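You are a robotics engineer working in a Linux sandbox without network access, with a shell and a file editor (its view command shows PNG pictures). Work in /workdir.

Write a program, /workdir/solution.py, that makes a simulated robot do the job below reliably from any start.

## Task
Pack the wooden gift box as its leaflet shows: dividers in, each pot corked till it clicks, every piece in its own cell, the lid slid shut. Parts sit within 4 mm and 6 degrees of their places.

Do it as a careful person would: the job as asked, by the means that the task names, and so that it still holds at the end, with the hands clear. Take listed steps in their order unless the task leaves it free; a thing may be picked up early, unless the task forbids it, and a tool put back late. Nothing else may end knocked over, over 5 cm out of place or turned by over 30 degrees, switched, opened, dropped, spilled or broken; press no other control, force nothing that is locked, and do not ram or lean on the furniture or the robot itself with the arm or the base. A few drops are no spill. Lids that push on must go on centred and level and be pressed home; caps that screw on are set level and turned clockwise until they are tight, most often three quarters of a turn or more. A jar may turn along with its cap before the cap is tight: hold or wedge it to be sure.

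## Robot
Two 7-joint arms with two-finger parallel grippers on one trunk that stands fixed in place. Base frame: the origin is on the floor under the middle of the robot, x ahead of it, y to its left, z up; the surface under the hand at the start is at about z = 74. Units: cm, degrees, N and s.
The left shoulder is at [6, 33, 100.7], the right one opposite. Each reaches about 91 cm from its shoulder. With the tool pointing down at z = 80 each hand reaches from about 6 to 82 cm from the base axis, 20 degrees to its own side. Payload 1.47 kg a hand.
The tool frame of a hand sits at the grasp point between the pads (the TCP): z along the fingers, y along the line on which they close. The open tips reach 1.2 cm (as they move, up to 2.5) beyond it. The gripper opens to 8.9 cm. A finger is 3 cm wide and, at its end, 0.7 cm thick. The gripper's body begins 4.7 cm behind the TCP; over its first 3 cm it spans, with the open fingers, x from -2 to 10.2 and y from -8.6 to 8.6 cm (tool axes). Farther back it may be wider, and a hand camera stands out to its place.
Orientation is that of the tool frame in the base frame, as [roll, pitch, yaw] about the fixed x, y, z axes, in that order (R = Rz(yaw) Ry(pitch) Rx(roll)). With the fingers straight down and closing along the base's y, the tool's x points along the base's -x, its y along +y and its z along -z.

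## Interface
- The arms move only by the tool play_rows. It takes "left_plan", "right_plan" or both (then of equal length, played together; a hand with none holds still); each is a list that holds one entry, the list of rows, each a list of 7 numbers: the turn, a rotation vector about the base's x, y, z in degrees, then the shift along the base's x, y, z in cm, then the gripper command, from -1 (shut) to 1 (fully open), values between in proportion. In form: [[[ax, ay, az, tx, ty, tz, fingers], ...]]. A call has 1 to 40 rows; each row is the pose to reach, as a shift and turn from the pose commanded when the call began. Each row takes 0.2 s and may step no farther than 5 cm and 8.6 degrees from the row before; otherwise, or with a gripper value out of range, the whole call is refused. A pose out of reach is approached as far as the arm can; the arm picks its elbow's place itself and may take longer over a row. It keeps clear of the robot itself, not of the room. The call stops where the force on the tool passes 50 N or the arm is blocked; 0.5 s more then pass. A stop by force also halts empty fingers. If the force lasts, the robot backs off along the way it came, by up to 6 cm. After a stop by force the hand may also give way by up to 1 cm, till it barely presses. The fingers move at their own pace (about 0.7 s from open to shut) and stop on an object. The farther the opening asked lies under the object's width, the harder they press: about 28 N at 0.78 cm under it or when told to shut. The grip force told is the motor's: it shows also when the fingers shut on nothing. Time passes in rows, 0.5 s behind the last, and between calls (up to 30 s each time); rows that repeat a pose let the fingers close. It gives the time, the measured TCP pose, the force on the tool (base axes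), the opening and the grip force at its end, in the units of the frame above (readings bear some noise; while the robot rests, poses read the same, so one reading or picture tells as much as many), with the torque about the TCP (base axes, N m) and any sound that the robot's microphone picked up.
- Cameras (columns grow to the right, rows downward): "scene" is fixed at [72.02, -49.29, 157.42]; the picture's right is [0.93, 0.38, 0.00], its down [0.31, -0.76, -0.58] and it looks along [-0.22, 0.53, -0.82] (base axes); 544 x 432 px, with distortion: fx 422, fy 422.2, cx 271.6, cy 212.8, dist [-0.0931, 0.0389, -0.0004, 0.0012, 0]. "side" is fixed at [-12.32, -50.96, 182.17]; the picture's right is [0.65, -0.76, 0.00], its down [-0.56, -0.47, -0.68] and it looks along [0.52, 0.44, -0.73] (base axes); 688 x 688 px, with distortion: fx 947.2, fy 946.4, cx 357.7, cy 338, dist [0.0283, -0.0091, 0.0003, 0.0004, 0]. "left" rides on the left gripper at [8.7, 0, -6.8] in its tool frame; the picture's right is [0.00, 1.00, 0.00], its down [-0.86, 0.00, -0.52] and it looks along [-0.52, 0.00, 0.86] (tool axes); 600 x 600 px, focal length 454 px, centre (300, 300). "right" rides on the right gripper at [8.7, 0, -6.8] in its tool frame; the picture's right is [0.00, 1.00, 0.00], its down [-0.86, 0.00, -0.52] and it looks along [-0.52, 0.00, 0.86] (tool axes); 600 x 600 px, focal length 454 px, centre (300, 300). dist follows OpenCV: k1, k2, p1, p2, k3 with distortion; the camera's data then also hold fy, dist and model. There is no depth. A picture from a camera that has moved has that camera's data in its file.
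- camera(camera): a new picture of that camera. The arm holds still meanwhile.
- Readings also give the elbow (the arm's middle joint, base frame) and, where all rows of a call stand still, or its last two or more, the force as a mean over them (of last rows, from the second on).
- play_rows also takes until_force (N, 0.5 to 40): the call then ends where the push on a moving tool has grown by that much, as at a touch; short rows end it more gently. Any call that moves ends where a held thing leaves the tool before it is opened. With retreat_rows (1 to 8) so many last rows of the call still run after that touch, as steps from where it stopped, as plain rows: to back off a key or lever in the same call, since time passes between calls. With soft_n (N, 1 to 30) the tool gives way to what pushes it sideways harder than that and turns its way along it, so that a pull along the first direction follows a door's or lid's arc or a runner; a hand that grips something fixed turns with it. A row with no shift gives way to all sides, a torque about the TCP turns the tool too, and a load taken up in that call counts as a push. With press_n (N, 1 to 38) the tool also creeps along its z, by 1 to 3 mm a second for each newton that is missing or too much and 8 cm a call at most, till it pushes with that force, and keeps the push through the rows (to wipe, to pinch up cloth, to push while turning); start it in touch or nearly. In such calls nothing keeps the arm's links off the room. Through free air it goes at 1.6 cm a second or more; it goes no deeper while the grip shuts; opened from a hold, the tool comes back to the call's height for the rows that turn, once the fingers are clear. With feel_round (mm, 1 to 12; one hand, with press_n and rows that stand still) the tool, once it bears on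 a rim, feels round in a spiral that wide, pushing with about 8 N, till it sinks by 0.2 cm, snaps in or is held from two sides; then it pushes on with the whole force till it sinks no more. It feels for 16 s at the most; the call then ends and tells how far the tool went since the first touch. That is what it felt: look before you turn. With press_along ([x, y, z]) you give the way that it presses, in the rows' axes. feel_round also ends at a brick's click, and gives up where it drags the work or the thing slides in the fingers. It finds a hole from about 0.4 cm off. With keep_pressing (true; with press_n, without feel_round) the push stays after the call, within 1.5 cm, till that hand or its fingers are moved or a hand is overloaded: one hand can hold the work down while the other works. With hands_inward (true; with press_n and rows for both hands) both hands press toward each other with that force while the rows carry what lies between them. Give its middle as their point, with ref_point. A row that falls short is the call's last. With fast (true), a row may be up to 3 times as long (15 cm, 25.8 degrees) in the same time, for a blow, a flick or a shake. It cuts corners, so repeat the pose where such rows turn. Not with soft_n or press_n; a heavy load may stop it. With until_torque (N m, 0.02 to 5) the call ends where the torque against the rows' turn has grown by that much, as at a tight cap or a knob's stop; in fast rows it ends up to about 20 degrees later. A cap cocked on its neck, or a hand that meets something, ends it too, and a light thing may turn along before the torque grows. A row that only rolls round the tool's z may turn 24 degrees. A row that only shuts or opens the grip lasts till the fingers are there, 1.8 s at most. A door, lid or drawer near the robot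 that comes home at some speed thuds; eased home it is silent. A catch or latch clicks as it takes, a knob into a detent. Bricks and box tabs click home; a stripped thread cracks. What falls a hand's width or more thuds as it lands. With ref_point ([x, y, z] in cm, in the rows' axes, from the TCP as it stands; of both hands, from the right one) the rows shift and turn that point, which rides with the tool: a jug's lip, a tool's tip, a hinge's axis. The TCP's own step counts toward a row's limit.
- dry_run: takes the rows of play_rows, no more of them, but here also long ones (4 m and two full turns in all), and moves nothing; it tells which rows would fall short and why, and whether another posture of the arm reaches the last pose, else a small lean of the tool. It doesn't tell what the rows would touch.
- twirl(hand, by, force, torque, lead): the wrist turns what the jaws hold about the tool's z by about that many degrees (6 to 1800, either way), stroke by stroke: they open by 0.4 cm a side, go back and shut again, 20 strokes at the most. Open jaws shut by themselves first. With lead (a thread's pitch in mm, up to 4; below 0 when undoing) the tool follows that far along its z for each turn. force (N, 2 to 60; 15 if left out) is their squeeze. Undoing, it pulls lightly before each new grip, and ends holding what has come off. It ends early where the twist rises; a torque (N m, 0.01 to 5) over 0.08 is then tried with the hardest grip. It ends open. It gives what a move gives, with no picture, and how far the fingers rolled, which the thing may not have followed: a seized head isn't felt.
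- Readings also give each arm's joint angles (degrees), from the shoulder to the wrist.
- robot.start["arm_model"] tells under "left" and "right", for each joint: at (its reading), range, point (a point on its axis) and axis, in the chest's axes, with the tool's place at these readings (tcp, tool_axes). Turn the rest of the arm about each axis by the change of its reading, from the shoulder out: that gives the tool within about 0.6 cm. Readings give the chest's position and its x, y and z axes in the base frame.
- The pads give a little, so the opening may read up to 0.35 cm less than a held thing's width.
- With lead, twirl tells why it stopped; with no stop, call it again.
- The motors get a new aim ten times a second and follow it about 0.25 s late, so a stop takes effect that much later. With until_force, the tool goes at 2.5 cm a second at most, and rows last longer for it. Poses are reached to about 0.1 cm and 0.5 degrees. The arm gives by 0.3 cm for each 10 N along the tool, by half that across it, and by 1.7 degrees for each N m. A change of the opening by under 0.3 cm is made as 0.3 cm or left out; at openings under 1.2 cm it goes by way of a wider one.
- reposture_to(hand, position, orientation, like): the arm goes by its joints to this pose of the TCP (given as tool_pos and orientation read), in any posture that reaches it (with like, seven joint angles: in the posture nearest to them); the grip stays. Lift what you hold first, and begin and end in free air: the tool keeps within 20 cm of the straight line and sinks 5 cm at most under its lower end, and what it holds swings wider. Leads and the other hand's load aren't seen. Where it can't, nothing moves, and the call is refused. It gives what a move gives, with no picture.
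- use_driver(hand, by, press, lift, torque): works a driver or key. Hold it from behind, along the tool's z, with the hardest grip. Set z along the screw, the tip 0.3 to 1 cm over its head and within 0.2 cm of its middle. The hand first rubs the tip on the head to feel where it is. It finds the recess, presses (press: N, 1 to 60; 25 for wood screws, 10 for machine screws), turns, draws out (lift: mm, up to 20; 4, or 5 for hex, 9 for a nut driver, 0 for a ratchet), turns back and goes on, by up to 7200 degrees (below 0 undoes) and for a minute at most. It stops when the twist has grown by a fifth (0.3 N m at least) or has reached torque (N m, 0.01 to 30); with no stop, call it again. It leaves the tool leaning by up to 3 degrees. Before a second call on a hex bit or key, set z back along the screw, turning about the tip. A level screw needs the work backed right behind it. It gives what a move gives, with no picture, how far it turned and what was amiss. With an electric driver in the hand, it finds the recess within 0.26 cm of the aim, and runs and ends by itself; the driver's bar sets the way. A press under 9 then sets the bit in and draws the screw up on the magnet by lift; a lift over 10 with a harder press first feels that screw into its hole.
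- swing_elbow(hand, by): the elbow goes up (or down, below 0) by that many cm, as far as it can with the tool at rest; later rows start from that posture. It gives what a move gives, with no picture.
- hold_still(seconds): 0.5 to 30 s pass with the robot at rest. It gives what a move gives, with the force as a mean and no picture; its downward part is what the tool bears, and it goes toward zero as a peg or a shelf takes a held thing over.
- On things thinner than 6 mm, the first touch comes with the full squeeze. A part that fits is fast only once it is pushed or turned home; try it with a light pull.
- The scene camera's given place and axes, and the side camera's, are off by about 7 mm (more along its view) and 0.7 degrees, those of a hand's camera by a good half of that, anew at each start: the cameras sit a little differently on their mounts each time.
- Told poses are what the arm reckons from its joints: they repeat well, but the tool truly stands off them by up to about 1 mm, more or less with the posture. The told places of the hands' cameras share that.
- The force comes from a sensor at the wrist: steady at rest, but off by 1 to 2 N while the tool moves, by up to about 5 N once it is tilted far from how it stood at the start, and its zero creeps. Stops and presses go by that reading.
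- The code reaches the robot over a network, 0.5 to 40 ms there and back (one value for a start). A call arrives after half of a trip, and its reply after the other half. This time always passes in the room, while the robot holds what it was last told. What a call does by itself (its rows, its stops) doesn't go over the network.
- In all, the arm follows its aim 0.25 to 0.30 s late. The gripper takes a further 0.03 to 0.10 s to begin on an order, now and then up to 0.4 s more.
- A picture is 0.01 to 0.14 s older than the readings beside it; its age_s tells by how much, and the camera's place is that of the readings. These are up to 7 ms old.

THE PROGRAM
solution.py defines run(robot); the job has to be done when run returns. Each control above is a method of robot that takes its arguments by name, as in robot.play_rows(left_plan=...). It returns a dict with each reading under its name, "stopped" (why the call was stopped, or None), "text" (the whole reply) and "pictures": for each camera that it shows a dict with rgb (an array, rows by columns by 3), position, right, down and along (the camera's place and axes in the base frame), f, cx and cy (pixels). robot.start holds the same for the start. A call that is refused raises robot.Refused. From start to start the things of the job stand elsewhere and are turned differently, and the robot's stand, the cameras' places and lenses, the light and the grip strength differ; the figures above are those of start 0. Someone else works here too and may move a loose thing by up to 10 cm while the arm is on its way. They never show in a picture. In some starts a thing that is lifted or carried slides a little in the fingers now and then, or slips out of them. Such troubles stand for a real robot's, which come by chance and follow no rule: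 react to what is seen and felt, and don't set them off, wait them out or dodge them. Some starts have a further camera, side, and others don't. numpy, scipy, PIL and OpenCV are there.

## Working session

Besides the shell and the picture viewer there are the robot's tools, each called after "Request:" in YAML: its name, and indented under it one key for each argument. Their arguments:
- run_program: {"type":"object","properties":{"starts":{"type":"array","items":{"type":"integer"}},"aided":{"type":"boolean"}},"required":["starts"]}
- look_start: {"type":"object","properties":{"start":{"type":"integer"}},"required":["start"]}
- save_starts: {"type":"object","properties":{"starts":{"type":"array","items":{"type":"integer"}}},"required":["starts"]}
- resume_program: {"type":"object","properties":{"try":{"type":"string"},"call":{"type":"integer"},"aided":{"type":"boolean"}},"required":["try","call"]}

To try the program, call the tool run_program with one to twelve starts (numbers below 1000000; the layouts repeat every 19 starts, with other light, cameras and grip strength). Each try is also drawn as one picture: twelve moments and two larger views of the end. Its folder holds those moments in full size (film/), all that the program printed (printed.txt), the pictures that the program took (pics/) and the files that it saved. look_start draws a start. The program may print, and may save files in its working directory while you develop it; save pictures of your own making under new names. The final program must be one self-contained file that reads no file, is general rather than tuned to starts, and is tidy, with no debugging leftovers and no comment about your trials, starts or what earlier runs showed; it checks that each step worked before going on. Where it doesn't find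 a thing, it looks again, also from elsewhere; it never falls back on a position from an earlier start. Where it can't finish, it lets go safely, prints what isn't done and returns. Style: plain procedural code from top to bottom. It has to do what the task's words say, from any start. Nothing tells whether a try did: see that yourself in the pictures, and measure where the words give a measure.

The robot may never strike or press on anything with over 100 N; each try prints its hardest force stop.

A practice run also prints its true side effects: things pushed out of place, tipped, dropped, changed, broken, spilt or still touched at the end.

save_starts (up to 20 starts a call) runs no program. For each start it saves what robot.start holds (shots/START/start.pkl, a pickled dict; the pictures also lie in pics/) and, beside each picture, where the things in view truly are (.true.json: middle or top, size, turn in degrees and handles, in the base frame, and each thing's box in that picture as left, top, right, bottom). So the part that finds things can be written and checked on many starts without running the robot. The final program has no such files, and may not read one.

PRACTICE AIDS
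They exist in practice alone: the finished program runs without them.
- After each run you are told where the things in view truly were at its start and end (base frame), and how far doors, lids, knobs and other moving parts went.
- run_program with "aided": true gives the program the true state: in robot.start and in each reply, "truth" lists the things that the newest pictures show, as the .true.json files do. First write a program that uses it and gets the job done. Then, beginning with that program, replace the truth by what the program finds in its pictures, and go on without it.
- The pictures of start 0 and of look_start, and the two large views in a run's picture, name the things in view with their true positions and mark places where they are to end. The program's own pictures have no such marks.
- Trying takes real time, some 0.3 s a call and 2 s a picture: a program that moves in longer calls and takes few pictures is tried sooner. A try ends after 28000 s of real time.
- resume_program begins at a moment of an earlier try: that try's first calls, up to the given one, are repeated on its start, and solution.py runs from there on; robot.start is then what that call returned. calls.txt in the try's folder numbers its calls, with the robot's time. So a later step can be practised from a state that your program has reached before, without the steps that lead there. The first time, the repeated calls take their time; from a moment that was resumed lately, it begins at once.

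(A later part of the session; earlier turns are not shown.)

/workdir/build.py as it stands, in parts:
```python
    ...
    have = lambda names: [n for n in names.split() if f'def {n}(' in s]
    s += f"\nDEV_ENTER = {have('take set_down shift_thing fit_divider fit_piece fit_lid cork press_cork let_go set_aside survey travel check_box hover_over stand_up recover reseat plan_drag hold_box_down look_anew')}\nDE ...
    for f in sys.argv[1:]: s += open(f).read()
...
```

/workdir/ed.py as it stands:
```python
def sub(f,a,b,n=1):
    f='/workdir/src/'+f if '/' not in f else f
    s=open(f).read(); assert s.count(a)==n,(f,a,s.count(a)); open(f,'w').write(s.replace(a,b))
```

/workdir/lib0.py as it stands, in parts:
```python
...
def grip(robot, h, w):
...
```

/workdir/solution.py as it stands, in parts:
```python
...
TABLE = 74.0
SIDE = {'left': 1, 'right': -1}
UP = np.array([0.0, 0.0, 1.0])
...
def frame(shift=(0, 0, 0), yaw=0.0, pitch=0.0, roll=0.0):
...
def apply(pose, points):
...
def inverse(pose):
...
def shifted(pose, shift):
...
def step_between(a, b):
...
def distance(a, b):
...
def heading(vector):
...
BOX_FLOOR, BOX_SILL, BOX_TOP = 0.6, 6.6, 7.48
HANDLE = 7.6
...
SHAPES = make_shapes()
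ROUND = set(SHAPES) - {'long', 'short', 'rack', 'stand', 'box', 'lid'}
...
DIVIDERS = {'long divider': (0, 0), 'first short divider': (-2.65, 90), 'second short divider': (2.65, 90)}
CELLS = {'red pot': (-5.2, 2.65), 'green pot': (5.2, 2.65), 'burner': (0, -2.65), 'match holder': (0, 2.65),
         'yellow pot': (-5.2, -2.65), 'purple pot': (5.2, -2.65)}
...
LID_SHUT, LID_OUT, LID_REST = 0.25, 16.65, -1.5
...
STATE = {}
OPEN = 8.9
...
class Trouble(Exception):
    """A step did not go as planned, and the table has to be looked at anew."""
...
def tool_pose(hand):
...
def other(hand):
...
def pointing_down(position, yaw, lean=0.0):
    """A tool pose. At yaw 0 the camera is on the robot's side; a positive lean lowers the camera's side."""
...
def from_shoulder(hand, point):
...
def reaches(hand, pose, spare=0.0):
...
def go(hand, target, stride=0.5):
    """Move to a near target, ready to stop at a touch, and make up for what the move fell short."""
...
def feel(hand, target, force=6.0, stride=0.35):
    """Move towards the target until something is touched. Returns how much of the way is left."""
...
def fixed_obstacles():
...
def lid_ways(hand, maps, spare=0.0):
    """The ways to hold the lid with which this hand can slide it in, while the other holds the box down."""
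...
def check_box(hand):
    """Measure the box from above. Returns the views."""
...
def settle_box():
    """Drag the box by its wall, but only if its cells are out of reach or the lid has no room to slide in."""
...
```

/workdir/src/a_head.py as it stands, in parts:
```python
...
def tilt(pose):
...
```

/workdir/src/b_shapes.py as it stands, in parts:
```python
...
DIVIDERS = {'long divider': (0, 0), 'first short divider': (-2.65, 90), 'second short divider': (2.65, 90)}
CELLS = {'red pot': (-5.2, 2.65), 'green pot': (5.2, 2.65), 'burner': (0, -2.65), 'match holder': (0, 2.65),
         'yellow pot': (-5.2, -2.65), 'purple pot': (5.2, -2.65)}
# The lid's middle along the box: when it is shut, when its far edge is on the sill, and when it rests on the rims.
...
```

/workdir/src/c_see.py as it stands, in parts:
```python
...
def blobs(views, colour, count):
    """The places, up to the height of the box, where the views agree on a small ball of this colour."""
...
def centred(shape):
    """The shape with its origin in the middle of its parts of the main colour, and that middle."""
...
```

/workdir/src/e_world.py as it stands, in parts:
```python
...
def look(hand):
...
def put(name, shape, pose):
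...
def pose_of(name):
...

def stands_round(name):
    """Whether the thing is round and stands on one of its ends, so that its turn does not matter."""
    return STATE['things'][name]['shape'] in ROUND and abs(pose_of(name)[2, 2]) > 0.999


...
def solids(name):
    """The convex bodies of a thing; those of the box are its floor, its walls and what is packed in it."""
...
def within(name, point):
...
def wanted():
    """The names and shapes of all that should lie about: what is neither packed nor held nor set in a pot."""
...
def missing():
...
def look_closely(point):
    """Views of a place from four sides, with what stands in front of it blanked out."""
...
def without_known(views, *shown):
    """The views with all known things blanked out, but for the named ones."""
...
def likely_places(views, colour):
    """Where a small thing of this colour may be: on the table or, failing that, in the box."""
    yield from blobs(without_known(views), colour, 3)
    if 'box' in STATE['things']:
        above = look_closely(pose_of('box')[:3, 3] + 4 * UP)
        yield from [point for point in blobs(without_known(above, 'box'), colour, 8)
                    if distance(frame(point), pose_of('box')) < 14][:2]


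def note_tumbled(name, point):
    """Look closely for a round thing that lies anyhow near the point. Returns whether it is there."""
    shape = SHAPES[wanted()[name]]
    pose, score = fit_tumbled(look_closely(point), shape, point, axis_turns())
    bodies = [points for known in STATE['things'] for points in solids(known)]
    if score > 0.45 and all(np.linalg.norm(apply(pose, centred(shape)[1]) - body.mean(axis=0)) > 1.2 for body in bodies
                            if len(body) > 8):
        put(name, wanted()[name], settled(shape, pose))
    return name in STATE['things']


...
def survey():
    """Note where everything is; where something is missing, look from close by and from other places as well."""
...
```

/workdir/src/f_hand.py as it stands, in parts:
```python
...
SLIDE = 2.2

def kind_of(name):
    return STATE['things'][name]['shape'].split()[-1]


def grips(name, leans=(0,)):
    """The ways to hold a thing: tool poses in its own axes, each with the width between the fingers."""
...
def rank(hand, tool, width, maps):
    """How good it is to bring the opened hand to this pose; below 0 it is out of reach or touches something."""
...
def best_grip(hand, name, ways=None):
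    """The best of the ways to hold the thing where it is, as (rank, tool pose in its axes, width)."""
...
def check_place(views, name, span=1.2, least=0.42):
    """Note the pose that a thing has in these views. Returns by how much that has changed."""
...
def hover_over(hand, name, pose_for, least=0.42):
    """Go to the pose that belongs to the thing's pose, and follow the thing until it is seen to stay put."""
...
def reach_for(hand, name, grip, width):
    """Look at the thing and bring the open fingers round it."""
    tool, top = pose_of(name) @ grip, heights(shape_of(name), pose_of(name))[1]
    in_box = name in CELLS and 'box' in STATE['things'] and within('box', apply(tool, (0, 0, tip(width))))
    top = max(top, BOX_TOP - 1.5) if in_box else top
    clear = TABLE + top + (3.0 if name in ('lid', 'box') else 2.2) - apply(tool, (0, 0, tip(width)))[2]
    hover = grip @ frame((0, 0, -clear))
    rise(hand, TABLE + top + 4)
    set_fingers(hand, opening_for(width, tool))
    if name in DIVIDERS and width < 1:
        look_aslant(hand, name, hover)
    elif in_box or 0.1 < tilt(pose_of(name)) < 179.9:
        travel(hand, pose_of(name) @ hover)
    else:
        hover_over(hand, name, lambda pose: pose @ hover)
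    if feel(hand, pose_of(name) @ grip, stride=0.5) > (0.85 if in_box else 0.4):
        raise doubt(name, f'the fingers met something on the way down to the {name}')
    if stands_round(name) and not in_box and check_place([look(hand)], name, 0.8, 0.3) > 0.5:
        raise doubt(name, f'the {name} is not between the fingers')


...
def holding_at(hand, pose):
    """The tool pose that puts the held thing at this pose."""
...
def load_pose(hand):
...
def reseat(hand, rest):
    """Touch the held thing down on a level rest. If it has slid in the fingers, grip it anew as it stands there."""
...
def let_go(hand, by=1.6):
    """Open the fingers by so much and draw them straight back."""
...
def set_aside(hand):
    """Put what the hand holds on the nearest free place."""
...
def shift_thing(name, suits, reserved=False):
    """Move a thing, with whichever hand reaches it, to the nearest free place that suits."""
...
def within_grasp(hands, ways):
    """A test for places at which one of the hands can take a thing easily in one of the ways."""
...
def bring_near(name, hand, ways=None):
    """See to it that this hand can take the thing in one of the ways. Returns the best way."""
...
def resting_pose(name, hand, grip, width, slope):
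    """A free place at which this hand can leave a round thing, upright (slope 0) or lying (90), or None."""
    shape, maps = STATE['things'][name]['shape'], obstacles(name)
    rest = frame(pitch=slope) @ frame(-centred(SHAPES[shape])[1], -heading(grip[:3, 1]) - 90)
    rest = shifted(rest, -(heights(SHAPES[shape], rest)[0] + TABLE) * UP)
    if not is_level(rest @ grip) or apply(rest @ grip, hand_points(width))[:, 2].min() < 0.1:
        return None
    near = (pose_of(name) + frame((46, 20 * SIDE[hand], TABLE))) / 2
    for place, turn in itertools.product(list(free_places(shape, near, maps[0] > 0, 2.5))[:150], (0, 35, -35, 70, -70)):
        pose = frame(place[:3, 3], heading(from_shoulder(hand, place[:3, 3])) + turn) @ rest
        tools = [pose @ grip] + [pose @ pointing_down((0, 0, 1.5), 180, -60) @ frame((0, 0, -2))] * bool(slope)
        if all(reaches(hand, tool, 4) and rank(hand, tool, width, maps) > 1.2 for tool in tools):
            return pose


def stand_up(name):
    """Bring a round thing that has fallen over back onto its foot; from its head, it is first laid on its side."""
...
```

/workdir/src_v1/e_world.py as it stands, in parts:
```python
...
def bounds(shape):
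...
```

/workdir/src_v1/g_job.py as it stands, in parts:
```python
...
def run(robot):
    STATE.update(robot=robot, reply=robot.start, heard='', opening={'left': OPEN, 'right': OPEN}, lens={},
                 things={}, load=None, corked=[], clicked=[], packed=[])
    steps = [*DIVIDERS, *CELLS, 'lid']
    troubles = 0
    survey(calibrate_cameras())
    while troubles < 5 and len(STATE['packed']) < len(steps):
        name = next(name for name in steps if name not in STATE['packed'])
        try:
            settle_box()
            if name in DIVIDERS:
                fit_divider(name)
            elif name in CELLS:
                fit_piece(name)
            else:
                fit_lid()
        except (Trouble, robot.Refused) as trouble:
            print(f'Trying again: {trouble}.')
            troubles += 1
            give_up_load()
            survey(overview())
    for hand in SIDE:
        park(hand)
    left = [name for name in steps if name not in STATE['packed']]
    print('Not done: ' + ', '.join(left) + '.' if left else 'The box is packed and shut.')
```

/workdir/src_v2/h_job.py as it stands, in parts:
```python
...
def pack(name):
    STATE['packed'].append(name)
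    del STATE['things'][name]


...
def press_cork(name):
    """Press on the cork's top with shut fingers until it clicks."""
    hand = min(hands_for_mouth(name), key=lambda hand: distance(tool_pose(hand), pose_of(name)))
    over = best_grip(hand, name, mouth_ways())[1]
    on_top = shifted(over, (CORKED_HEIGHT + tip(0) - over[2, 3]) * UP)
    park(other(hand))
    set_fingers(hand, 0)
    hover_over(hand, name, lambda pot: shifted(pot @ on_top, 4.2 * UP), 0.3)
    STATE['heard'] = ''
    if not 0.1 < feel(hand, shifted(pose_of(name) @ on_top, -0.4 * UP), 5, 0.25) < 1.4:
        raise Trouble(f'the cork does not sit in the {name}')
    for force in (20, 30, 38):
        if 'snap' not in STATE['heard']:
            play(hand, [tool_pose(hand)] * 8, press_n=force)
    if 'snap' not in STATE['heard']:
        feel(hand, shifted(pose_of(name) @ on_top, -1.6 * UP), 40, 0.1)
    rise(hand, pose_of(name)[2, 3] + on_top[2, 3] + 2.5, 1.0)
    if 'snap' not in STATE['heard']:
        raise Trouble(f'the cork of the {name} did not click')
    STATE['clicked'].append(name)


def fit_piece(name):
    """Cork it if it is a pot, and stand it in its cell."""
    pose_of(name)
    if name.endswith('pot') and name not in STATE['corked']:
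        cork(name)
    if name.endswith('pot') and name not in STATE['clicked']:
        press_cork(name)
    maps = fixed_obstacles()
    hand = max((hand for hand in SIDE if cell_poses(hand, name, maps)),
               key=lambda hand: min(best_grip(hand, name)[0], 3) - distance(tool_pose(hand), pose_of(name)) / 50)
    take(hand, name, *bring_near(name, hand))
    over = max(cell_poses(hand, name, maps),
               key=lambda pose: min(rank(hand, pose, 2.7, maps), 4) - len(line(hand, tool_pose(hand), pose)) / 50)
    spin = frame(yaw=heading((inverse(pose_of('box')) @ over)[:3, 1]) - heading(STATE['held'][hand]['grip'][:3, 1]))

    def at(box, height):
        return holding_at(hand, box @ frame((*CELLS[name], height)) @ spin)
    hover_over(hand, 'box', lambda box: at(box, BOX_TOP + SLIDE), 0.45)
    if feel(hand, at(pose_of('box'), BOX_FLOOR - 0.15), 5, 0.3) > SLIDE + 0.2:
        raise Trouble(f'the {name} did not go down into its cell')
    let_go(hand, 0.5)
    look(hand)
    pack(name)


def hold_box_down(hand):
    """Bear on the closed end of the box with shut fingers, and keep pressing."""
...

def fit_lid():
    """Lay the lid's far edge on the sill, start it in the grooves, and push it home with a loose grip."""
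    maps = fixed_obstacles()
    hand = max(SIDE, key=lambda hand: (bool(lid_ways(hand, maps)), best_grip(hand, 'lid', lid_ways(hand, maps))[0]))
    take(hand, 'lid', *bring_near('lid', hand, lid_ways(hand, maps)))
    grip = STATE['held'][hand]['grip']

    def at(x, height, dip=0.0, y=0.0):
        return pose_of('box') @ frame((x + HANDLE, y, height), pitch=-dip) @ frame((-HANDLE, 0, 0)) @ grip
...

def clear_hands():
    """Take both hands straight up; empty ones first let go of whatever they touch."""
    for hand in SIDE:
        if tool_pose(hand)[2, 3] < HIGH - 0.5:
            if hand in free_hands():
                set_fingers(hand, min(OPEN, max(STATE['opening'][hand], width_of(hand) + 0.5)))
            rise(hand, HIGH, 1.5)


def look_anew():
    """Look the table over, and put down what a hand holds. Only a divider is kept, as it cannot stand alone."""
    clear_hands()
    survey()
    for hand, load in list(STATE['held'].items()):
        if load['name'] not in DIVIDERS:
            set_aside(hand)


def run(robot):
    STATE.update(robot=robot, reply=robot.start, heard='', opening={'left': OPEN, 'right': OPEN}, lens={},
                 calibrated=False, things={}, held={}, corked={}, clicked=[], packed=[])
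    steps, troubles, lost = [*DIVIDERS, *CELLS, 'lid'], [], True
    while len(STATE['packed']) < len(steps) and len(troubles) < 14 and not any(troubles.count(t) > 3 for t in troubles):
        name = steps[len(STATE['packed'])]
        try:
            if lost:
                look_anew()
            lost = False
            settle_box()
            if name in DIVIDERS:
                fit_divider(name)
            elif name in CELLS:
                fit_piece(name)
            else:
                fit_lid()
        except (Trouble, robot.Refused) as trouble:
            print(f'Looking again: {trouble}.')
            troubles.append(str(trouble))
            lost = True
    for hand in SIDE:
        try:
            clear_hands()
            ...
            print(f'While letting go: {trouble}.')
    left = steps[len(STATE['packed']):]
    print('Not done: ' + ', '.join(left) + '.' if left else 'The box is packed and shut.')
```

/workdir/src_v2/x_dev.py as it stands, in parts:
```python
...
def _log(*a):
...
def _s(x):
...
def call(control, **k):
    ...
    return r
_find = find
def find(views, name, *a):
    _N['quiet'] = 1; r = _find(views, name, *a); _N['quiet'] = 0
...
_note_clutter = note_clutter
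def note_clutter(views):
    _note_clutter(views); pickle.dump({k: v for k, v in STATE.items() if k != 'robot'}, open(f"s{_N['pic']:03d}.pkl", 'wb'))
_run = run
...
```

```bash
cd /workdir && python3 - <<'E'
exec(open('ed.py').read())
sub('f_hand.py', '''    rest = frame(pitch=slope) @ frame(-centred(SHAPES[shape])[1], -heading(grip[:3, 1]) - 90)
''', '''    spin = (90 if slope and grip[2, 0] < 0 else 270) - heading(grip[:3, 1])
    rest = frame(pitch=slope) @ frame(-centred(SHAPES[shape])[1], spin)
''')
sub('f_hand.py', '''        pose = frame(place[:3, 3], heading(from_shoulder(hand, place[:3, 3])) + turn) @ rest
        tools = [pose @ grip] + [pose @ pointing_down((0, 0, 1.5), 180, -60) @ frame((0, 0, -2))] * bool(slope)
        if all(reaches(hand, tool, 4) and rank(hand, tool, width, maps) > 1.2 for tool in tools):
            return pose
''', '''        place = frame(place[:3, 3], heading(from_shoulder(hand, place[:3, 3])) + turn)
        tools = [place @ rest @ grip] + [place @ pointing_down((2, 0, 3.2), 180, 30)] * bool(slope)
        if all(reaches(hand, tool, 4) and rank(hand, tool, width, maps) > 1.2 for tool in tools):
            return place @ rest
''')
sub('f_hand.py', "hover = grip @ frame((0, 0, -clear))", "hover = grip @ frame((0, 0, clear / tool[2, 2]))")
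sub('e_world.py', '''    bodies = [points for known in STATE['things'] for points in solids(known)]
    if score > 0.45 and all(np.linalg.norm(apply(pose, centred(shape)[1]) - body.mean(axis=0)) > 1.2 for body in bodies
                            if len(body) > 8):
''', '''    others = [points.mean(axis=0) for known in STATE['things'] for points in solids(known)]
    if score > 0.45 and all(np.linalg.norm(apply(pose, centred(shape)[1]) - place) > 1.2 for place in others):
''')
sub('e_world.py', '''    yield from blobs(without_known(views), colour, 3)
    if 'box' in STATE['things']:
        above = look_closely(pose_of('box')[:3, 3] + 4 * UP)
        yield from [point for point in blobs(without_known(above, 'box'), colour, 8)
                    if distance(frame(point), pose_of('box')) < 14][:2]
''', '''    open_pots = [name for name in STATE['things'] if colour == 'cork' and kind_of(name) == 'pot']
    yield from blobs(without_known(views, *open_pots), colour, 3)
    if 'box' in STATE['things']:
        above = without_known(look_closely(pose_of('box')[:3, 3] + 4 * UP), 'box')
        yield from [point for point in blobs(above, colour, 8) if distance(frame(point), pose_of('box')) < 14][:3]
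''')
sub('f_hand.py', '''def kind_of(name):
    return STATE['things'][name]['shape'].split()[-1]


''', '')
sub('e_world.py', '''def stands_round(name):''', '''def kind_of(name):
    return STATE['things'][name]['shape'].split()[-1]


def stands_round(name):''')
# ---- job
sub('h_job.py', '''    STATE['packed'].append(name)
    del STATE['things'][name]
''', '''    STATE['contents'] += [apply(inverse(pose_of('box')), points) for points in solids(name)]
    STATE['packed'].append(name)
    del STATE['things'][name]
''')
sub('h_job.py', '''    if not 0.1 < feel(hand, shifted(pose_of(name) @ on_top, -0.4 * UP), 5, 0.25) < 1.4:
        raise Trouble(f'the cork does not sit in the {name}')''', '''    if not 0.1 < feel(hand, shifted(pose_of(name) @ on_top, -0.4 * UP), 5, 0.25) < 1.0:
        del STATE['corked'][name]
        raise Trouble(f'the cork does not sit in the {name}')''')
sub('h_job.py', '''    let_go(hand, 0.5)
    look(hand)
    pack(name)
''', '''    let_go(hand, 0.5)
    put(name, wanted()[name], pose_of('box') @ frame((*CELLS[name], BOX_FLOOR)))
    pack(name)
''')
f='/workdir/src/h_job.py'; s=open(f).read()
a=s.index('def fit_lid():'); b=s.index('def clear_hands():')
s=s[:a]+'''def lid_at(hand, x, height, dip=0.0, y=0.0):
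    """The tool pose that holds the lid so far along the box, with its far edge dipped by that angle."""
    handle = frame((x + HANDLE, y, height), pitch=-dip)
    return holding_at(hand, pose_of('box') @ handle @ frame((-HANDLE, 0, 0)))


def start_lid(hand):
    """Lay the lid's far edge on the sill, and start it in the grooves."""
    hover_over(hand, 'box', lambda box: lid_at(hand, LID_REST, BOX_TOP + SLIDE), 0.4)
    reseat(hand, pose_of('box') @ frame((LID_REST, 0, BOX_TOP)))
    hover_over(hand, 'box', lambda box: lid_at(hand, 2, BOX_TOP + SLIDE), 0.4)
    go(hand, lid_at(hand, LID_OUT, BOX_TOP + 1.2, 1))
    hold_box_down(other(hand))
    for y, lift in ((0, 0), (0.15, 0), (-0.15, 0), (0, 0.15), (0, -0.15)):
        go(hand, lid_at(hand, LID_OUT, BOX_SILL + 0.18 + lift, 1, y), 0.3)
        if feel(hand, lid_at(hand, LID_OUT - 4, BOX_SILL + 0.08 + lift, 0.3, y), 9, 0.2) < 1.2:
            return
        go(hand, lid_at(hand, LID_OUT, BOX_SILL + 0.18 + lift, 1, y), 0.3)
    raise Trouble('the lid did not enter its grooves')


def lid_is_shut():
    return np.linalg.norm(apply(inverse(pose_of('box')), pose_of('lid')[:3, 3]) - (LID_SHUT, 0, BOX_SILL)) < 0.22


def fit_lid():
    """Slide the lid home by its handle while the other hand holds the box down, and see that it is shut."""
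    maps, started = fixed_obstacles(), abs(pose_of('lid')[2, 3] - TABLE - BOX_SILL) < 0.1
    hand = max(SIDE, key=lambda hand: (bool(lid_ways(hand, maps)), best_grip(hand, 'lid', lid_ways(hand, maps))[0]))
    take(hand, 'lid', *bring_near('lid', hand, lid_ways(hand, maps)))
    try:
        if started:
            hold_box_down(other(hand))
        else:
            start_lid(hand)
        started = True
        feel(hand, lid_at(hand, LID_SHUT + 2, BOX_SILL + 0.08), 14, 0.3)
        feel(hand, lid_at(hand, LID_SHUT - 1.5, BOX_SILL + 0.08, -0.6), 12, 0.15)
    finally:
        if started and hand in STATE['held']:
            go(hand, shifted(tool_pose(hand), 0.3 * pose_of('box')[:3, 0]))
            let_go(hand, 1.2)
    clear_hands()
    views = check_box(hand)
    put('lid', 'lid', pose_of('box') @ frame((LID_SHUT, 0, BOX_SILL)))
    check_place(views, 'lid', 0.8, 0.35)
    if not lid_is_shut():
        raise Trouble('the lid is not shut')
    pack('lid')


'''+s[b:]
a=s.index('def look_anew():'); b=s.index('def run(robot):')
s=s[:a]+'''def in_its_cell(name):
    place = apply(inverse(pose_of('box')), pose_of(name)[:3, 3])
    return name in CELLS and tilt(pose_of(name)) < 1 and abs(place - (*CELLS[name], BOX_FLOOR)).max() < 0.8


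def look_anew():
    """Look the table over, and put down what a hand holds. Only a divider is kept, as it cannot stand alone."""
    clear_hands()
    survey()
    for hand, load in list(STATE['held'].items()):
        if load['name'] not in DIVIDERS:
            set_aside(hand)
    for name in [name for name, thing in STATE['things'].items() if thing['shape'] in ROUND]:
        stand_up(name)
        if in_its_cell(name):
            pack(name)
        elif pose_of(name)[2, 3] > TABLE + 0.1:
            shift_thing(name, within_grasp(SIDE, grips(name)))


'''+s[b:]
s=s.replace("things={}, held={}, corked={}, clicked=[], packed=[])","things={}, held={}, corked={}, clicked=[], packed=[], contents=[])")
s=s.replace('''        name = steps[len(STATE['packed'])]
        try:
            if lost:
                look_anew()
            lost = False
            settle_box()
''','''        try:
            if lost:
                look_anew()
            name, lost = next(name for name in steps if name not in STATE['packed']), False
            settle_box()
''')
s=s.replace("left = steps[len(STATE['packed']):]","left = [name for name in steps if name not in STATE['packed']]")
open(f,'w').write(s)
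E
sed -i "s/hold_box_down look_anew/hold_box_down look_anew note_tumbled hand_over seek_divider start_lid/; s/note_things check_place/check_place fit_tumbled lid_in_grooves resting_pose/" build.py
cat > tmp/inject.py <<'E'

# ======== injected drops (dev only)
import random
_INJ = {'kinds': KINDS, 'p': P_DROP, 'done': [], 'rows': None}
_take = take
def take(hand, name, grip, width):
    _take(hand, name, grip, width)
    _INJ.setdefault('rng', random.Random(str(STATE['robot'].start['right_tool_pos']) + str(STATE['robot'].start['left_tool_pos']) + SEED + str(STATE['lens']['left']['table'])))
    rng = _INJ['rng']; kind = STATE['held'][hand]['shape'].split()[-1]
    _INJ['rows'] = None
    if kind in _INJ['kinds'] and _INJ['done'].count(name) < 1 and rng.random() < _INJ['p']:
        _INJ['rows'] = rng.randint(*ROWS); _INJ['name'] = name
_play = play
def play(hand, poses, **options):
    if _INJ['rows'] is not None and hand in STATE['held']:
        if len(poses) <= _INJ['rows'] or len(poses) > 24 and _INJ['rows'] >= 20:
            _INJ['rows'] -= min(len(poses), _INJ['rows'])
        else:
            k, _INJ['rows'] = _INJ['rows'], None; _INJ['done'].append(_INJ['name']); base = tool_pose(hand)
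            g = 2 * (STATE['held'][hand]['width'] + 0.7) / OPEN - 1
            rows = [[*map(float, step_between(base, p)), float(g if k <= i < k + 3 else -1)] for i, p in enumerate((poses + poses[-1:] * 8)[:k + 8])]
            _log('INJECT', _INJ['name'], 'row', k, _s(poses[k] @ inverse(STATE['held'][hand]['grip'])))
            r = call('play_rows', **{hand + '_plan': [rows]})
            _play(hand, [tool_pose(hand)] * 3)
            return True
    return _play(hand, poses, **options)
E
cat > mk.sh <<'E'
#!/bin/bash
# mk.sh "kinds" p rowmin rowmax seed  -> dev build with injected drops
echo "KINDS='$1'.split(); P_DROP=$2; ROWS=($3,$4); SEED='$5'" > /workdir/tmp/inj_cfg.py
cd /workdir && python3 build.py tmp/inj_cfg.py tmp/inject.py $6
E
chmod +x mk.sh
python3 - <<'E'
exec(open('/workdir/ed.py').read())
sub('x_dev.py', '''_find = find
def find(views, name, *a):''', '''_fit_tumbled = fit_tumbled
def fit_tumbled(views, shape, point, turns):
    r = _fit_tumbled(views, shape, point, turns); c = apply(r[0], np.mean(bounds(shape), axis=0))
    t = min(_N['truth'], key=lambda t: np.linalg.norm(t['centre'] - c), default=None)
    _log('TUMBLED at', point, 'score', round(r[1], 2), 'tilt', round(tilt(r[0])), 'c', c, *(('true', t['name'], t['tilt'], 'err', c - t['centre']) if t else ()))
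    return r
_lig = lid_in_grooves
def lid_in_grooves(views):
    _N['quiet'] = 1; r = _lig(views); _N['quiet'] = 0; return r
_judge = judge
def judge(*a):
    q = _N.get('quiet'); _N['quiet'] = 1; r = _judge(*a); _N['quiet'] = q; return r
_find = find
def find(views, name, *a):''')
sub('x_dev.py', "    _note_clutter(views); pickle", "    _log('THINGS', *[f\"{n}:{t['pose'][0,3]:.0f},{t['pose'][1,3]:.0f},{t['pose'][2,3]-74:.1f},t{tilt(t['pose']):.0f}\" for n, t in STATE['things'].items()], 'MISSING', missing())\n    _note_clutter(views); pickle")
E
sed -i "s/check_place fit_tumbled lid_in_grooves/check_place lid_in_grooves/" build.py
./mk.sh "cork corked burner holder" 0.35 2 18 a; python3 -m pyflakes solution.py 2>/dev/null | head
```

```text
1791 lines
```

```bash
cd /workdir && python3 - <<'E'
exec(open('ed.py').read())
sub('h_job.py', '''    try:
        if started:
            hold_box_down(other(hand))
        else:
            start_lid(hand)
        started = True
        feel(hand, lid_at(hand, LID_SHUT + 2, BOX_SILL + 0.08), 14, 0.3)
        feel(hand, lid_at(hand, LID_SHUT - 1.5, BOX_SILL + 0.08, -0.6), 12, 0.15)
    finally:
        if started and hand in STATE['held']:
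            go(hand, shifted(tool_pose(hand), 0.3 * pose_of('box')[:3, 0]))
            let_go(hand, 1.2)
    clear_hands()
''', '''    if started:
        hold_box_down(other(hand))
    else:
        start_lid(hand)
    feel(hand, lid_at(hand, LID_SHUT + 2, BOX_SILL + 0.08), 14, 0.3)
    feel(hand, lid_at(hand, LID_SHUT - 1.5, BOX_SILL + 0.08, -0.6), 12, 0.15)
    let_go(hand, 1.2)
    clear_hands()
''')
sub('h_job.py', '''def lid_is_shut():
    return np.linalg.norm(apply(inverse(pose_of('box')), pose_of('lid')[:3, 3]) - (LID_SHUT, 0, BOX_SILL)) < 0.22


''', '')
sub('h_job.py', "    if not lid_is_shut():", "    if apply(inverse(pose_of('box')), pose_of('lid')[:3, 3])[0] > LID_SHUT + 0.2:")
sub('h_job.py', '''    """Take both hands straight up; empty ones first let go of whatever they touch."""
    for hand in SIDE:
''', '''    """Take both hands straight up. Empty ones first let go of what they touch, and a lid stays in its grooves."""
    for hand in SIDE:
        if STATE['held'].get(hand, {}).get('name') == 'lid' and within('box', apply(load_pose(hand), (-8, 0, 0.5))):
            let_go(hand, 1.2)
''')
sub('b_shapes.py', "(-5.2, 2.65), 'green pot': (5.2, 2.65)", "(-5.3, 2.65), 'green pot': (5.3, 2.65)")
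sub('b_shapes.py', "(-5.2, -2.65), 'purple pot': (5.2, -2.65)", "(-5.3, -2.65), 'purple pot': (5.3, -2.65)")
sub('h_job.py', "return holding_at(hand, box @ frame((*CELLS[name], height)) @ spin)", "return holding_at(hand, box @ frame((0.98 * CELLS[name][0], CELLS[name][1], height)) @ spin)")
sub('h_job.py', '''    return name in CELLS and tilt(pose_of(name)) < 1 and abs(place - (*CELLS[name], BOX_FLOOR)).max() < 0.8''', '''    return name in CELLS and np.linalg.norm(place[:2] - CELLS[name]) < 0.35 and place[2] < BOX_FLOOR + 0.6''')
sub('h_job.py', "0.45)\n", "0.5)\n", 3)
E
./mk.sh "cork corked burner holder" 0.35 2 18 a; cat > sm.sh <<'E'
#!/bin/bash
# sm.sh RUNPREFIX [regex]  short summary of events
for d in $(ls -d /workdir/runs/$1* | sort -V); do echo "== $(basename $d) $(grep -h VERDICT $d/log.txt | sed 's/.*VERDICT//' | cut -c1-110)"; grep -E "${2:-INJECT|TROUBLE|TUMBLED|Error}" $d/log.txt | grep -v 'slipped out' | sed -e 's/  */ /g' -e 's/\[ /[/g' | cut -c1-150; done
E
chmod +x sm.sh
```

```text
1784 lines
```

Request:
run_program:
  starts: [13,14,15,16,17,18]
  aided: true

```text
start 13: the program ran to its end; ended at 2300 s after 1487 calls; force stops 0; side effects: none; picture: runs/012_start13/film.png
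truly, at the start (base frame, cm): gift box middle [66.6, -5.3, 77.7], turned -102.0 degrees; long divider middle [66.5, 14.1, 76.1], turned 0.0 degrees; short divider middle [66.5, 10.5, 76.1], turned 0.0 degrees; short divider middle [66.5, 6.9, 76.1], turned 0.0 degrees; red pot middle [47.6, 5.4, 76.2], turned -105.0 degrees; green pot middle [45.1, 15.5, 76.2], turned -154.0 degrees; purple pot middle [55.0, -26.7, 76.2], turned -57.0 degrees; yellow pot middle [55.1, -34.9, 76.2], turned -115.0 degrees; brass burner middle [51.5, -6.1, 76.8], turned 65.0 degrees; match holder middle [47.6, -19.5, 76.8], turned -26.0 degrees; sliding lid middle [70.0, -34.9, 75.0], turned 0.0 degrees; cork middle [64.8, -21.9, 75.0], turned -87.0 degrees; cork middle [47.7, -33.9, 75.0], turned -71.0 degrees; cork middle [54.2, -13.7, 75.0], turned -173.0 degrees; cork middle [49.3, -41.3, 75.0], turned -172.0 degrees; sandal packet middle [53.5, 25.5, 75.1], turned -87.0 degrees
truly, at the end (base frame, cm): gift box middle [60.0, -6.0, 77.7], turned -102.0 degrees; long divider middle [60.0, -5.9, 76.3], turned -102.0 degrees; short divider middle [60.6, -3.4, 76.3], turned -12.0 degrees; short divider middle [59.5, -8.5, 76.3], turned 168.0 degrees; red pot middle [63.6, -1.4, 76.8], turned -87.0 degrees; yellow pot middle [58.5, -0.3, 76.8], turned -70.0 degrees; brass burner middle [57.5, -5.4, 77.4], turned 83.0 degrees; match holder middle [62.7, -6.5, 77.4], turned 20.0 degrees; sliding lid middle [70.0, -34.9, 75.0], turned 0.0 degrees; cork middle [63.6, -1.4, 79.4], turned -39.0 degrees; cork middle [61.5, -11.6, 79.4], turned -56.0 degrees; cork middle [56.3, -10.5, 79.4], turned -91.0 degrees; cork middle [58.5, -0.3, 79.4], turned 158.0 degrees; mould half middle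 [47.3, -55.0, 76.3], turned -90.0 degrees; mailer front wall middle [46.0, 51.0, 74.1], turned to 0.0 degrees (shut 90.0, open 0.0); mailer right front ear middle [46.2, 40.5, 74.1], turned to -0.0 degrees (shut 90.0, open 0.0)
truly, parts that move: mailer front wall turns from 90 (shut) to 0 (open) degrees: 0 at the start, 0 to 0 on the way, 0 at the end; mailer right outer wall turns from 90 (shut) to 0 (open) degrees: -0 at the start, -0 to -0 on the way, -0 at the end; mailer right front ear turns from 90 (shut) to 0 (open) degrees: -0 at the start, -0 to -0 on the way, -0 at the end
Looking again: there is no way to bring the box to a better place.
Looking again: the match holder slipped out of the fingers.
Looking again: the cork 4 slipped out of the fingers.
Looking again: the yellow pot slipped out of the fingers.
Looking again: the purple pot slipped out of the fingers.
Looking again: the purple pot was not found.
Looking again: the purple pot was not found.
Looking again: the purple pot was not found.
Looking again: the purple pot was not found.
Not done: purple pot, lid.
VERDICT BAD sliding lid [25.99 15.79 -6.65] tilt 0 (1) worst 31.13

start 14: the program ran to its end; ended at 1077 s after 629 calls; force stops 0; side effects: none; picture: runs/012_start14/film.png
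truly, at the start (base frame, cm): gift box middle [64.5, 9.3, 77.7], turned -63.0 degrees; long divider middle [61.5, 29.1, 76.1], turned 0.0 degrees; short divider middle [61.5, 25.5, 76.1], turned 0.0 degrees; short divider middle [61.5, 21.9, 76.1], turned 0.0 degrees; red pot middle [48.4, 18.5, 76.2], turned -120.0 degrees; green pot middle [42.3, 29.4, 76.2], turned -119.0 degrees; purple pot middle [50.4, 0.1, 76.2], turned 116.0 degrees; yellow pot middle [42.3, -7.6, 76.2], turned -14.0 degrees; brass burner middle [39.8, -24.3, 76.8], turned 19.0 degrees; match holder middle [52.0, -18.7, 76.8], turned -20.0 degrees; sliding lid middle [67.0, -20.4, 75.0], turned -68.0 degrees; cork middle [53.9, -10.4, 75.0], turned -81.0 degrees; cork middle [51.8, -27.6, 75.0], turned -82.0 degrees; cork middle [46.5, -26.6, 75.0], turned 136.0 degrees; cork middle [49.9, 8.4, 75.0], turned 142.0 degrees; sandal packet middle [48.5, 40.5, 75.1], turned -87.0 degrees
truly, at the end (base frame, cm): gift box middle [62.3, 8.2, 77.7], turned -75.0 degrees; long divider middle [62.3, 8.2, 76.3], turned -75.0 degrees; short divider middle [61.6, 10.7, 76.3], turned 15.0 degrees; short divider middle [63.0, 5.6, 76.3], turned 15.0 degrees; red pot middle [63.7, 13.8, 76.8], turned 164.0 degrees; green pot middle [66.4, 3.7, 76.8], turned 160.0 degrees; purple pot middle [60.9, 2.5, 76.8], turned 163.0 degrees; yellow pot middle [58.5, 12.5, 76.8], turned -54.0 degrees; brass burner middle [59.9, 7.5, 77.4], turned 165.0 degrees; match holder middle [64.8, 8.7, 77.4], turned -61.0 degrees; sliding lid middle [62.3, 8.0, 81.6], turned -75.0 degrees; cork middle [66.4, 3.7, 79.4], turned -121.0 degrees; cork middle [60.9, 2.5, 79.4], turned 4.0 degrees; cork middle [58.5, 12.5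, 79.4], turned 78.0 degrees; cork middle [63.7, 13.8, 79.4], turned 61.0 degrees; mould half middle [42.3, -40.0, 76.3], turned -90.0 degrees
truly, parts that move: mailer right front ear turns from 90 (shut) to 0 (open) degrees: -0 at the start, -0 to -0 on the way, -0 at the end
Looking again: the cork 1 slipped out of the fingers.
Looking again: the burner slipped out of the fingers.
Looking again: the cork 4 slipped out of the fingers.
The box is packed and shut.
VERDICT ok worst 0.30

start 15: the program ran to its end; ended at 1615 s after 963 calls; force stops 0; side effects: none; picture: runs/012_start15/film.png
truly, at the start (base frame, cm): gift box middle [63.4, 2.1, 77.7], turned -98.0 degrees; long divider middle [61.5, 24.1, 76.1], turned 0.0 degrees; short divider middle [61.5, 20.5, 76.1], turned 0.0 degrees; short divider middle [61.5, 16.9, 76.1], turned 0.0 degrees; red pot middle [43.6, 8.4, 76.2], turned 60.0 degrees; green pot middle [40.3, 16.2, 76.2], turned -154.0 degrees; purple pot middle [47.4, 17.4, 76.2], turned 97.0 degrees; yellow pot middle [51.8, 9.8, 76.2], turned -75.0 degrees; brass burner middle [45.8, -28.9, 76.8], turned 21.0 degrees; match holder middle [44.3, -13.4, 76.8], turned -60.0 degrees; sliding lid middle [66.2, -25.9, 75.0], turned 40.0 degrees; cork middle [40.7, -1.3, 75.0], turned 94.0 degrees; cork middle [39.5, -23.2, 75.0], turned 19.0 degrees; cork middle [51.6, 1.8, 75.0], turned 154.0 degrees; cork middle [49.5, -6.0, 75.0], turned 141.0 degrees; mould half middle [42.3, -45.0, 76.3], turned -90.0 degrees
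truly, at the end (base frame, cm): gift box middle [63.8, 2.5, 77.7], turned -98.0 degrees; long divider middle [63.9, 2.4, 76.3], turned -98.0 degrees; short divider middle [64.3, 5.1, 76.3], turned -8.0 degrees; short divider middle [63.5, -0.2, 76.3], turned -8.0 degrees; red pot middle [67.1, 7.2, 76.8], turned 141.0 degrees; green pot middle [65.7, -3.0, 76.8], turned -155.0 degrees; purple pot middle [60.5, -2.3, 76.8], turned 178.0 degrees; yellow pot middle [61.9, 7.9, 76.8], turned -39.0 degrees; brass burner middle [61.4, 2.8, 77.4], turned 78.0 degrees; match holder middle [66.4, 2.1, 77.4], turned -118.0 degrees; sliding lid middle [63.8, 2.2, 81.6], turned -98.0 degrees; cork middle [61.9, 7.9, 79.4], turned 11.0 degrees; cork middle [60.5, -2.3, 79.4], turned 20.0 degrees; cork middle [65.7, -3.0, 79.4], turned -87.0 degrees; cork middle [67.1, 7.2, 79.4], turned -97.0 degrees; mould half middle [42.3, -45.0, 76.3], turned -90.0 degrees
truly, parts that move: mailer right front ear turns from 90 (shut) to 0 (open) degrees: -0 at the start, -0 to -0 on the way, -0 at the end
Looking again: the cork 4 slipped out of the fingers.
Looking again: the fingers met something on the way down to the cork 4.
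Looking again: the cork 3 slipped out of the fingers.
Looking again: the fingers met something on the way down to the cork 3.
Looking again: the cork does not sit in the green pot.
Looking again: the burner slipped out of the fingers.
Looking again: the burner could not be stood up.
Looking again: the yellow pot slipped out of the fingers.
The box is packed and shut.
VERDICT ok worst 0.23

start 16: the program ran to its end; ended at 1430 s after 908 calls; force stops 0; side effects: none; picture: runs/012_start16/film.png
truly, at the start (base frame, cm): gift box middle [65.0, 4.4, 77.7], turned -127.0 degrees; long divider middle [66.5, 24.1, 76.1], turned 0.0 degrees; short divider middle [66.5, 20.5, 76.1], turned 0.0 degrees; short divider middle [66.5, 16.9, 76.1], turned 0.0 degrees; red pot middle [49.7, 14.1, 76.2], turned -107.0 degrees; green pot middle [53.3, 26.4, 76.2], turned -62.0 degrees; purple pot middle [43.3, 29.6, 76.2], turned -130.0 degrees; yellow pot middle [50.1, 0.1, 76.2], turned 47.0 degrees; brass burner middle [52.4, -11.3, 76.8], turned -80.0 degrees; match holder middle [52.0, -22.7, 76.8], turned -11.0 degrees; sliding lid middle [70.6, -26.6, 75.0], turned 149.0 degrees; cork middle [51.2, -34.6, 75.0], turned 19.0 degrees; cork middle [41.6, -8.4, 75.0], turned -170.0 degrees; cork middle [49.3, 7.1, 75.0], turned -141.0 degrees; cork middle [45.0, -15.2, 75.0], turned -160.0 degrees; sandal packet middle [53.5, 35.5, 75.1], turned -87.0 degrees
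truly, at the end (base frame, cm): gift box middle [61.9, 2.2, 77.7], turned -103.0 degrees; long divider middle [61.9, 2.2, 76.3], turned -103.0 degrees; short divider middle [62.5, 4.8, 76.3], turned -13.0 degrees; short divider middle [61.3, -0.4, 76.3], turned -13.0 degrees; red pot middle [65.6, 6.7, 76.8], turned -47.0 degrees; green pot middle [63.2, -3.4, 76.8], turned -123.0 degrees; purple pot middle [43.3, 29.6, 76.2], turned -130.0 degrees; yellow pot middle [50.1, 0.1, 76.2], turned 47.0 degrees; brass burner middle [59.4, 2.8, 77.4], turned 27.0 degrees; match holder middle [64.6, 1.6, 77.4], turned 36.0 degrees; sliding lid middle [70.6, -26.6, 75.0], turned 149.0 degrees; cork middle [51.2, -34.6, 75.0], turned 19.0 degrees; cork middle [46.3, 14.4, 75.0], turned -104.0 degrees; cork middle [65.6, 6.7, 79.4], turned 68.0 degrees; cork middle [63.2, -3.4, 79.4], turned 68.0 degrees; mould half middle [47.3, -45.0, 76.3], turned -90.0 degrees
truly, parts that move: mailer right front ear turns from 90 (shut) to 0 (open) degrees: -0 at the start, -0 to -0 on the way, -0 at the end
Looking again: the box is not where it was.
Looking again: the red pot slipped out of the fingers.
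Looking again: the green pot slipped out of the fingers.
Looking again: the yellow pot is not where it was.
Looking again: the cork 4 slipped out of the fingers.
Looking again: the yellow pot is not where it was.
Looking again: the cork 4 is not where it was.
Looking again: the yellow pot is not where it was.
Looking again: the yellow pot is not where it was.
Not done: yellow pot, purple pot, lid.
VERDICT BAD sliding lid [25.9  14.96 -6.65] tilt 0; yellow pot [10.   -8.38 -0.6 ] tilt 0; cork [0.08 5.24 0.  ] tilt 0 (5) worst 35.24

start 17: the program ran to its end; ended at 726 s after 487 calls; force stops 0; side effects: none; picture: runs/012_start17/film.png
truly, at the start (base frame, cm): gift box middle [55.5, 13.3, 77.7], turned 82.0 degrees; long divider middle [56.5, 34.1, 76.1], turned 0.0 degrees; short divider middle [56.5, 30.5, 76.1], turned 0.0 degrees; short divider middle [56.5, 26.9, 76.1], turned 0.0 degrees; red pot middle [44.1, 33.5, 76.2], turned -107.0 degrees; green pot middle [67.2, 24.8, 76.2], turned -88.0 degrees; purple pot middle [34.5, 28.5, 76.2], turned -92.0 degrees; yellow pot middle [42.4, 17.4, 76.2], turned 0.0 degrees; brass burner middle [42.9, -24.4, 76.8], turned -163.0 degrees; match holder middle [35.0, -6.1, 76.8], turned 113.0 degrees; sliding lid middle [57.9, -10.1, 75.0], turned -121.0 degrees; cork middle [39.2, 4.7, 75.0], turned 80.0 degrees; cork middle [43.1, -15.5, 75.0], turned 63.0 degrees; cork middle [33.2, 8.4, 75.0], turned 20.0 degrees; cork middle [44.7, -0.5, 75.0], turned -51.0 degrees; sandal packet middle [43.5, 45.5, 75.1], turned -87.0 degrees
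truly, at the end (base frame, cm): gift box middle [55.5, 13.1, 77.7], turned 82.0 degrees; long divider middle [55.5, 13.1, 76.3], turned 82.0 degrees; short divider middle [55.2, 10.5, 76.3], turned -8.0 degrees; short divider middle [55.9, 15.7, 76.3], turned -8.0 degrees; red pot middle [46.8, 17.0, 76.2], turned -67.0 degrees; green pot middle [67.2, 24.8, 76.2], turned -88.0 degrees; purple pot middle [34.5, 28.5, 76.2], turned -92.0 degrees; yellow pot middle [42.2, 17.4, 76.2], turned 1.0 degrees; brass burner middle [42.9, -24.4, 76.8], turned -163.0 degrees; match holder middle [35.0, -6.1, 76.8], turned 113.0 degrees; sliding lid middle [57.9, -10.1, 75.0], turned -121.0 degrees; cork middle [39.2, 4.7, 75.0], turned 80.0 degrees; cork middle [43.1, -15.5, 75.0], turned 63.0 degrees; cork middle [46.8, 17.0, 78.8], turned -10.0 degrees; cork middle [44.7, -0.5, 75.0], turned -51.0 degrees; filling plate middle [37.0, -57.0, 74.5], turned -90.0 degrees
Looking again: the red pot slipped out of the fingers.
Looking again: the red pot is not where it was.
Looking again: the red pot is not where it was.
Looking again: the red pot is not where it was.
Looking again: the red pot is not where it was.
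Not done: red pot, green pot, burner, match holder, yellow pot, purple pot, lid.
VERDICT BAD sliding lid [-22.84  -5.61  -6.65] tilt 0; brass burner [-38.89   9.91  -0.6 ] tilt 0; match holder [-21.87  14.98  -0.6 ] tilt 0 (11) worst 40.14

start 18: the program ran to its end; ended at 223 s after 164 calls; force stops 0; side effects: none; picture: runs/012_start18/film.png
truly, at the start (base frame, cm): gift box middle [61.4, 17.5, 77.7], turned 2.0 degrees; long divider middle [61.5, 34.1, 76.1], turned 0.0 degrees; short divider middle [61.5, 30.5, 76.1], turned 0.0 degrees; short divider middle [61.5, 26.9, 76.1], turned 0.0 degrees; red pot middle [54.9, 5.5, 76.2], turned 51.0 degrees; green pot middle [48.3, 32.1, 76.2], turned 50.0 degrees; purple pot middle [44.4, 21.8, 76.2], turned -165.0 degrees; yellow pot middle [47.2, 11.1, 76.2], turned 55.0 degrees; brass burner middle [49.3, -5.7, 76.8], turned 7.0 degrees; match holder middle [71.0, 3.8, 76.8], turned -78.0 degrees; sliding lid middle [62.7, -15.8, 75.0], turned 10.0 degrees; cork middle [47.3, -22.6, 75.0], turned 24.0 degrees; cork middle [62.2, 4.0, 75.0], turned -111.0 degrees; cork middle [41.1, -20.8, 75.0], turned -56.0 degrees; cork middle [43.1, -4.0, 75.0], turned -35.0 degrees; sandal packet middle [48.5, 45.5, 75.1], turned -87.0 degrees
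truly, at the end (base frame, cm): gift box middle [64.0, 15.9, 77.7], turned 2.0 degrees; long divider middle [60.8, 37.6, 74.1], turned 5.0 degrees; short divider middle [61.5, 30.5, 76.1], turned 0.0 degrees; short divider middle [61.5, 26.9, 76.1], turned 0.0 degrees; red pot middle [54.9, 5.5, 76.2], turned 51.0 degrees; green pot middle [48.3, 32.1, 76.2], turned 50.0 degrees; purple pot middle [44.4, 21.8, 76.2], turned -165.0 degrees; yellow pot middle [47.2, 11.1, 76.2], turned 55.0 degrees; brass burner middle [49.3, -5.7, 76.8], turned 7.0 degrees; match holder middle [71.0, 3.8, 76.8], turned -78.0 degrees; sliding lid middle [62.7, -15.8, 75.0], turned 10.0 degrees; cork middle [47.3, -22.6, 75.0], turned 24.0 degrees; cork middle [62.2, 4.0, 75.0], turned -111.0 degrees; cork middle [41.1, -20.8, 75.0], turned -56.0 degrees; cork middle [43.1, -4.0, 75.0], turned -35.0 degrees; mailer right front ear middle [41.2, 60.5, 74.1], turned to -0.0 degrees (shut 90.0, open 0.0)
truly, parts that move: mailer right front ear turns from 90 (shut) to 0 (open) degrees: -0 at the start, -0 to -0 on the way, -0 at the end
Looking again: the long divider slipped out of the fingers.
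 File "solution.py", line 1351, in <genexpr>
    else divider_ways(name, maps, spare) for name in todo)
         ~~~~~~~~~~~~^^^^^^^^^^^^^^^^^^^
  File "solution.py", line 1308, in divider_ways
    for hand in SIDE for grip, width in grips(name)]
                                        ~~~~~^^^^^^
  File "solution.py", line 1012, in grips
    kind = name if name == 'lid' else kind_of(name)
                                      ~~~~~~~^^^^^^
  File "solution.py", line 779, in kind_of
    return STATE['things'][name]['shape'].split()[-1]
           ~~~~~~~~~~~~~~~^^^^^^
KeyError: 'long divider'

VERDICT BAD long divider [-2.44 21.8  -2.2 ] tilt 90; short divider [-4.76 11.08 -0.2 ] tilt 0; short divider [ 0.54 11.08 -0.2 ] tilt 0 (14) worst 32.43
```

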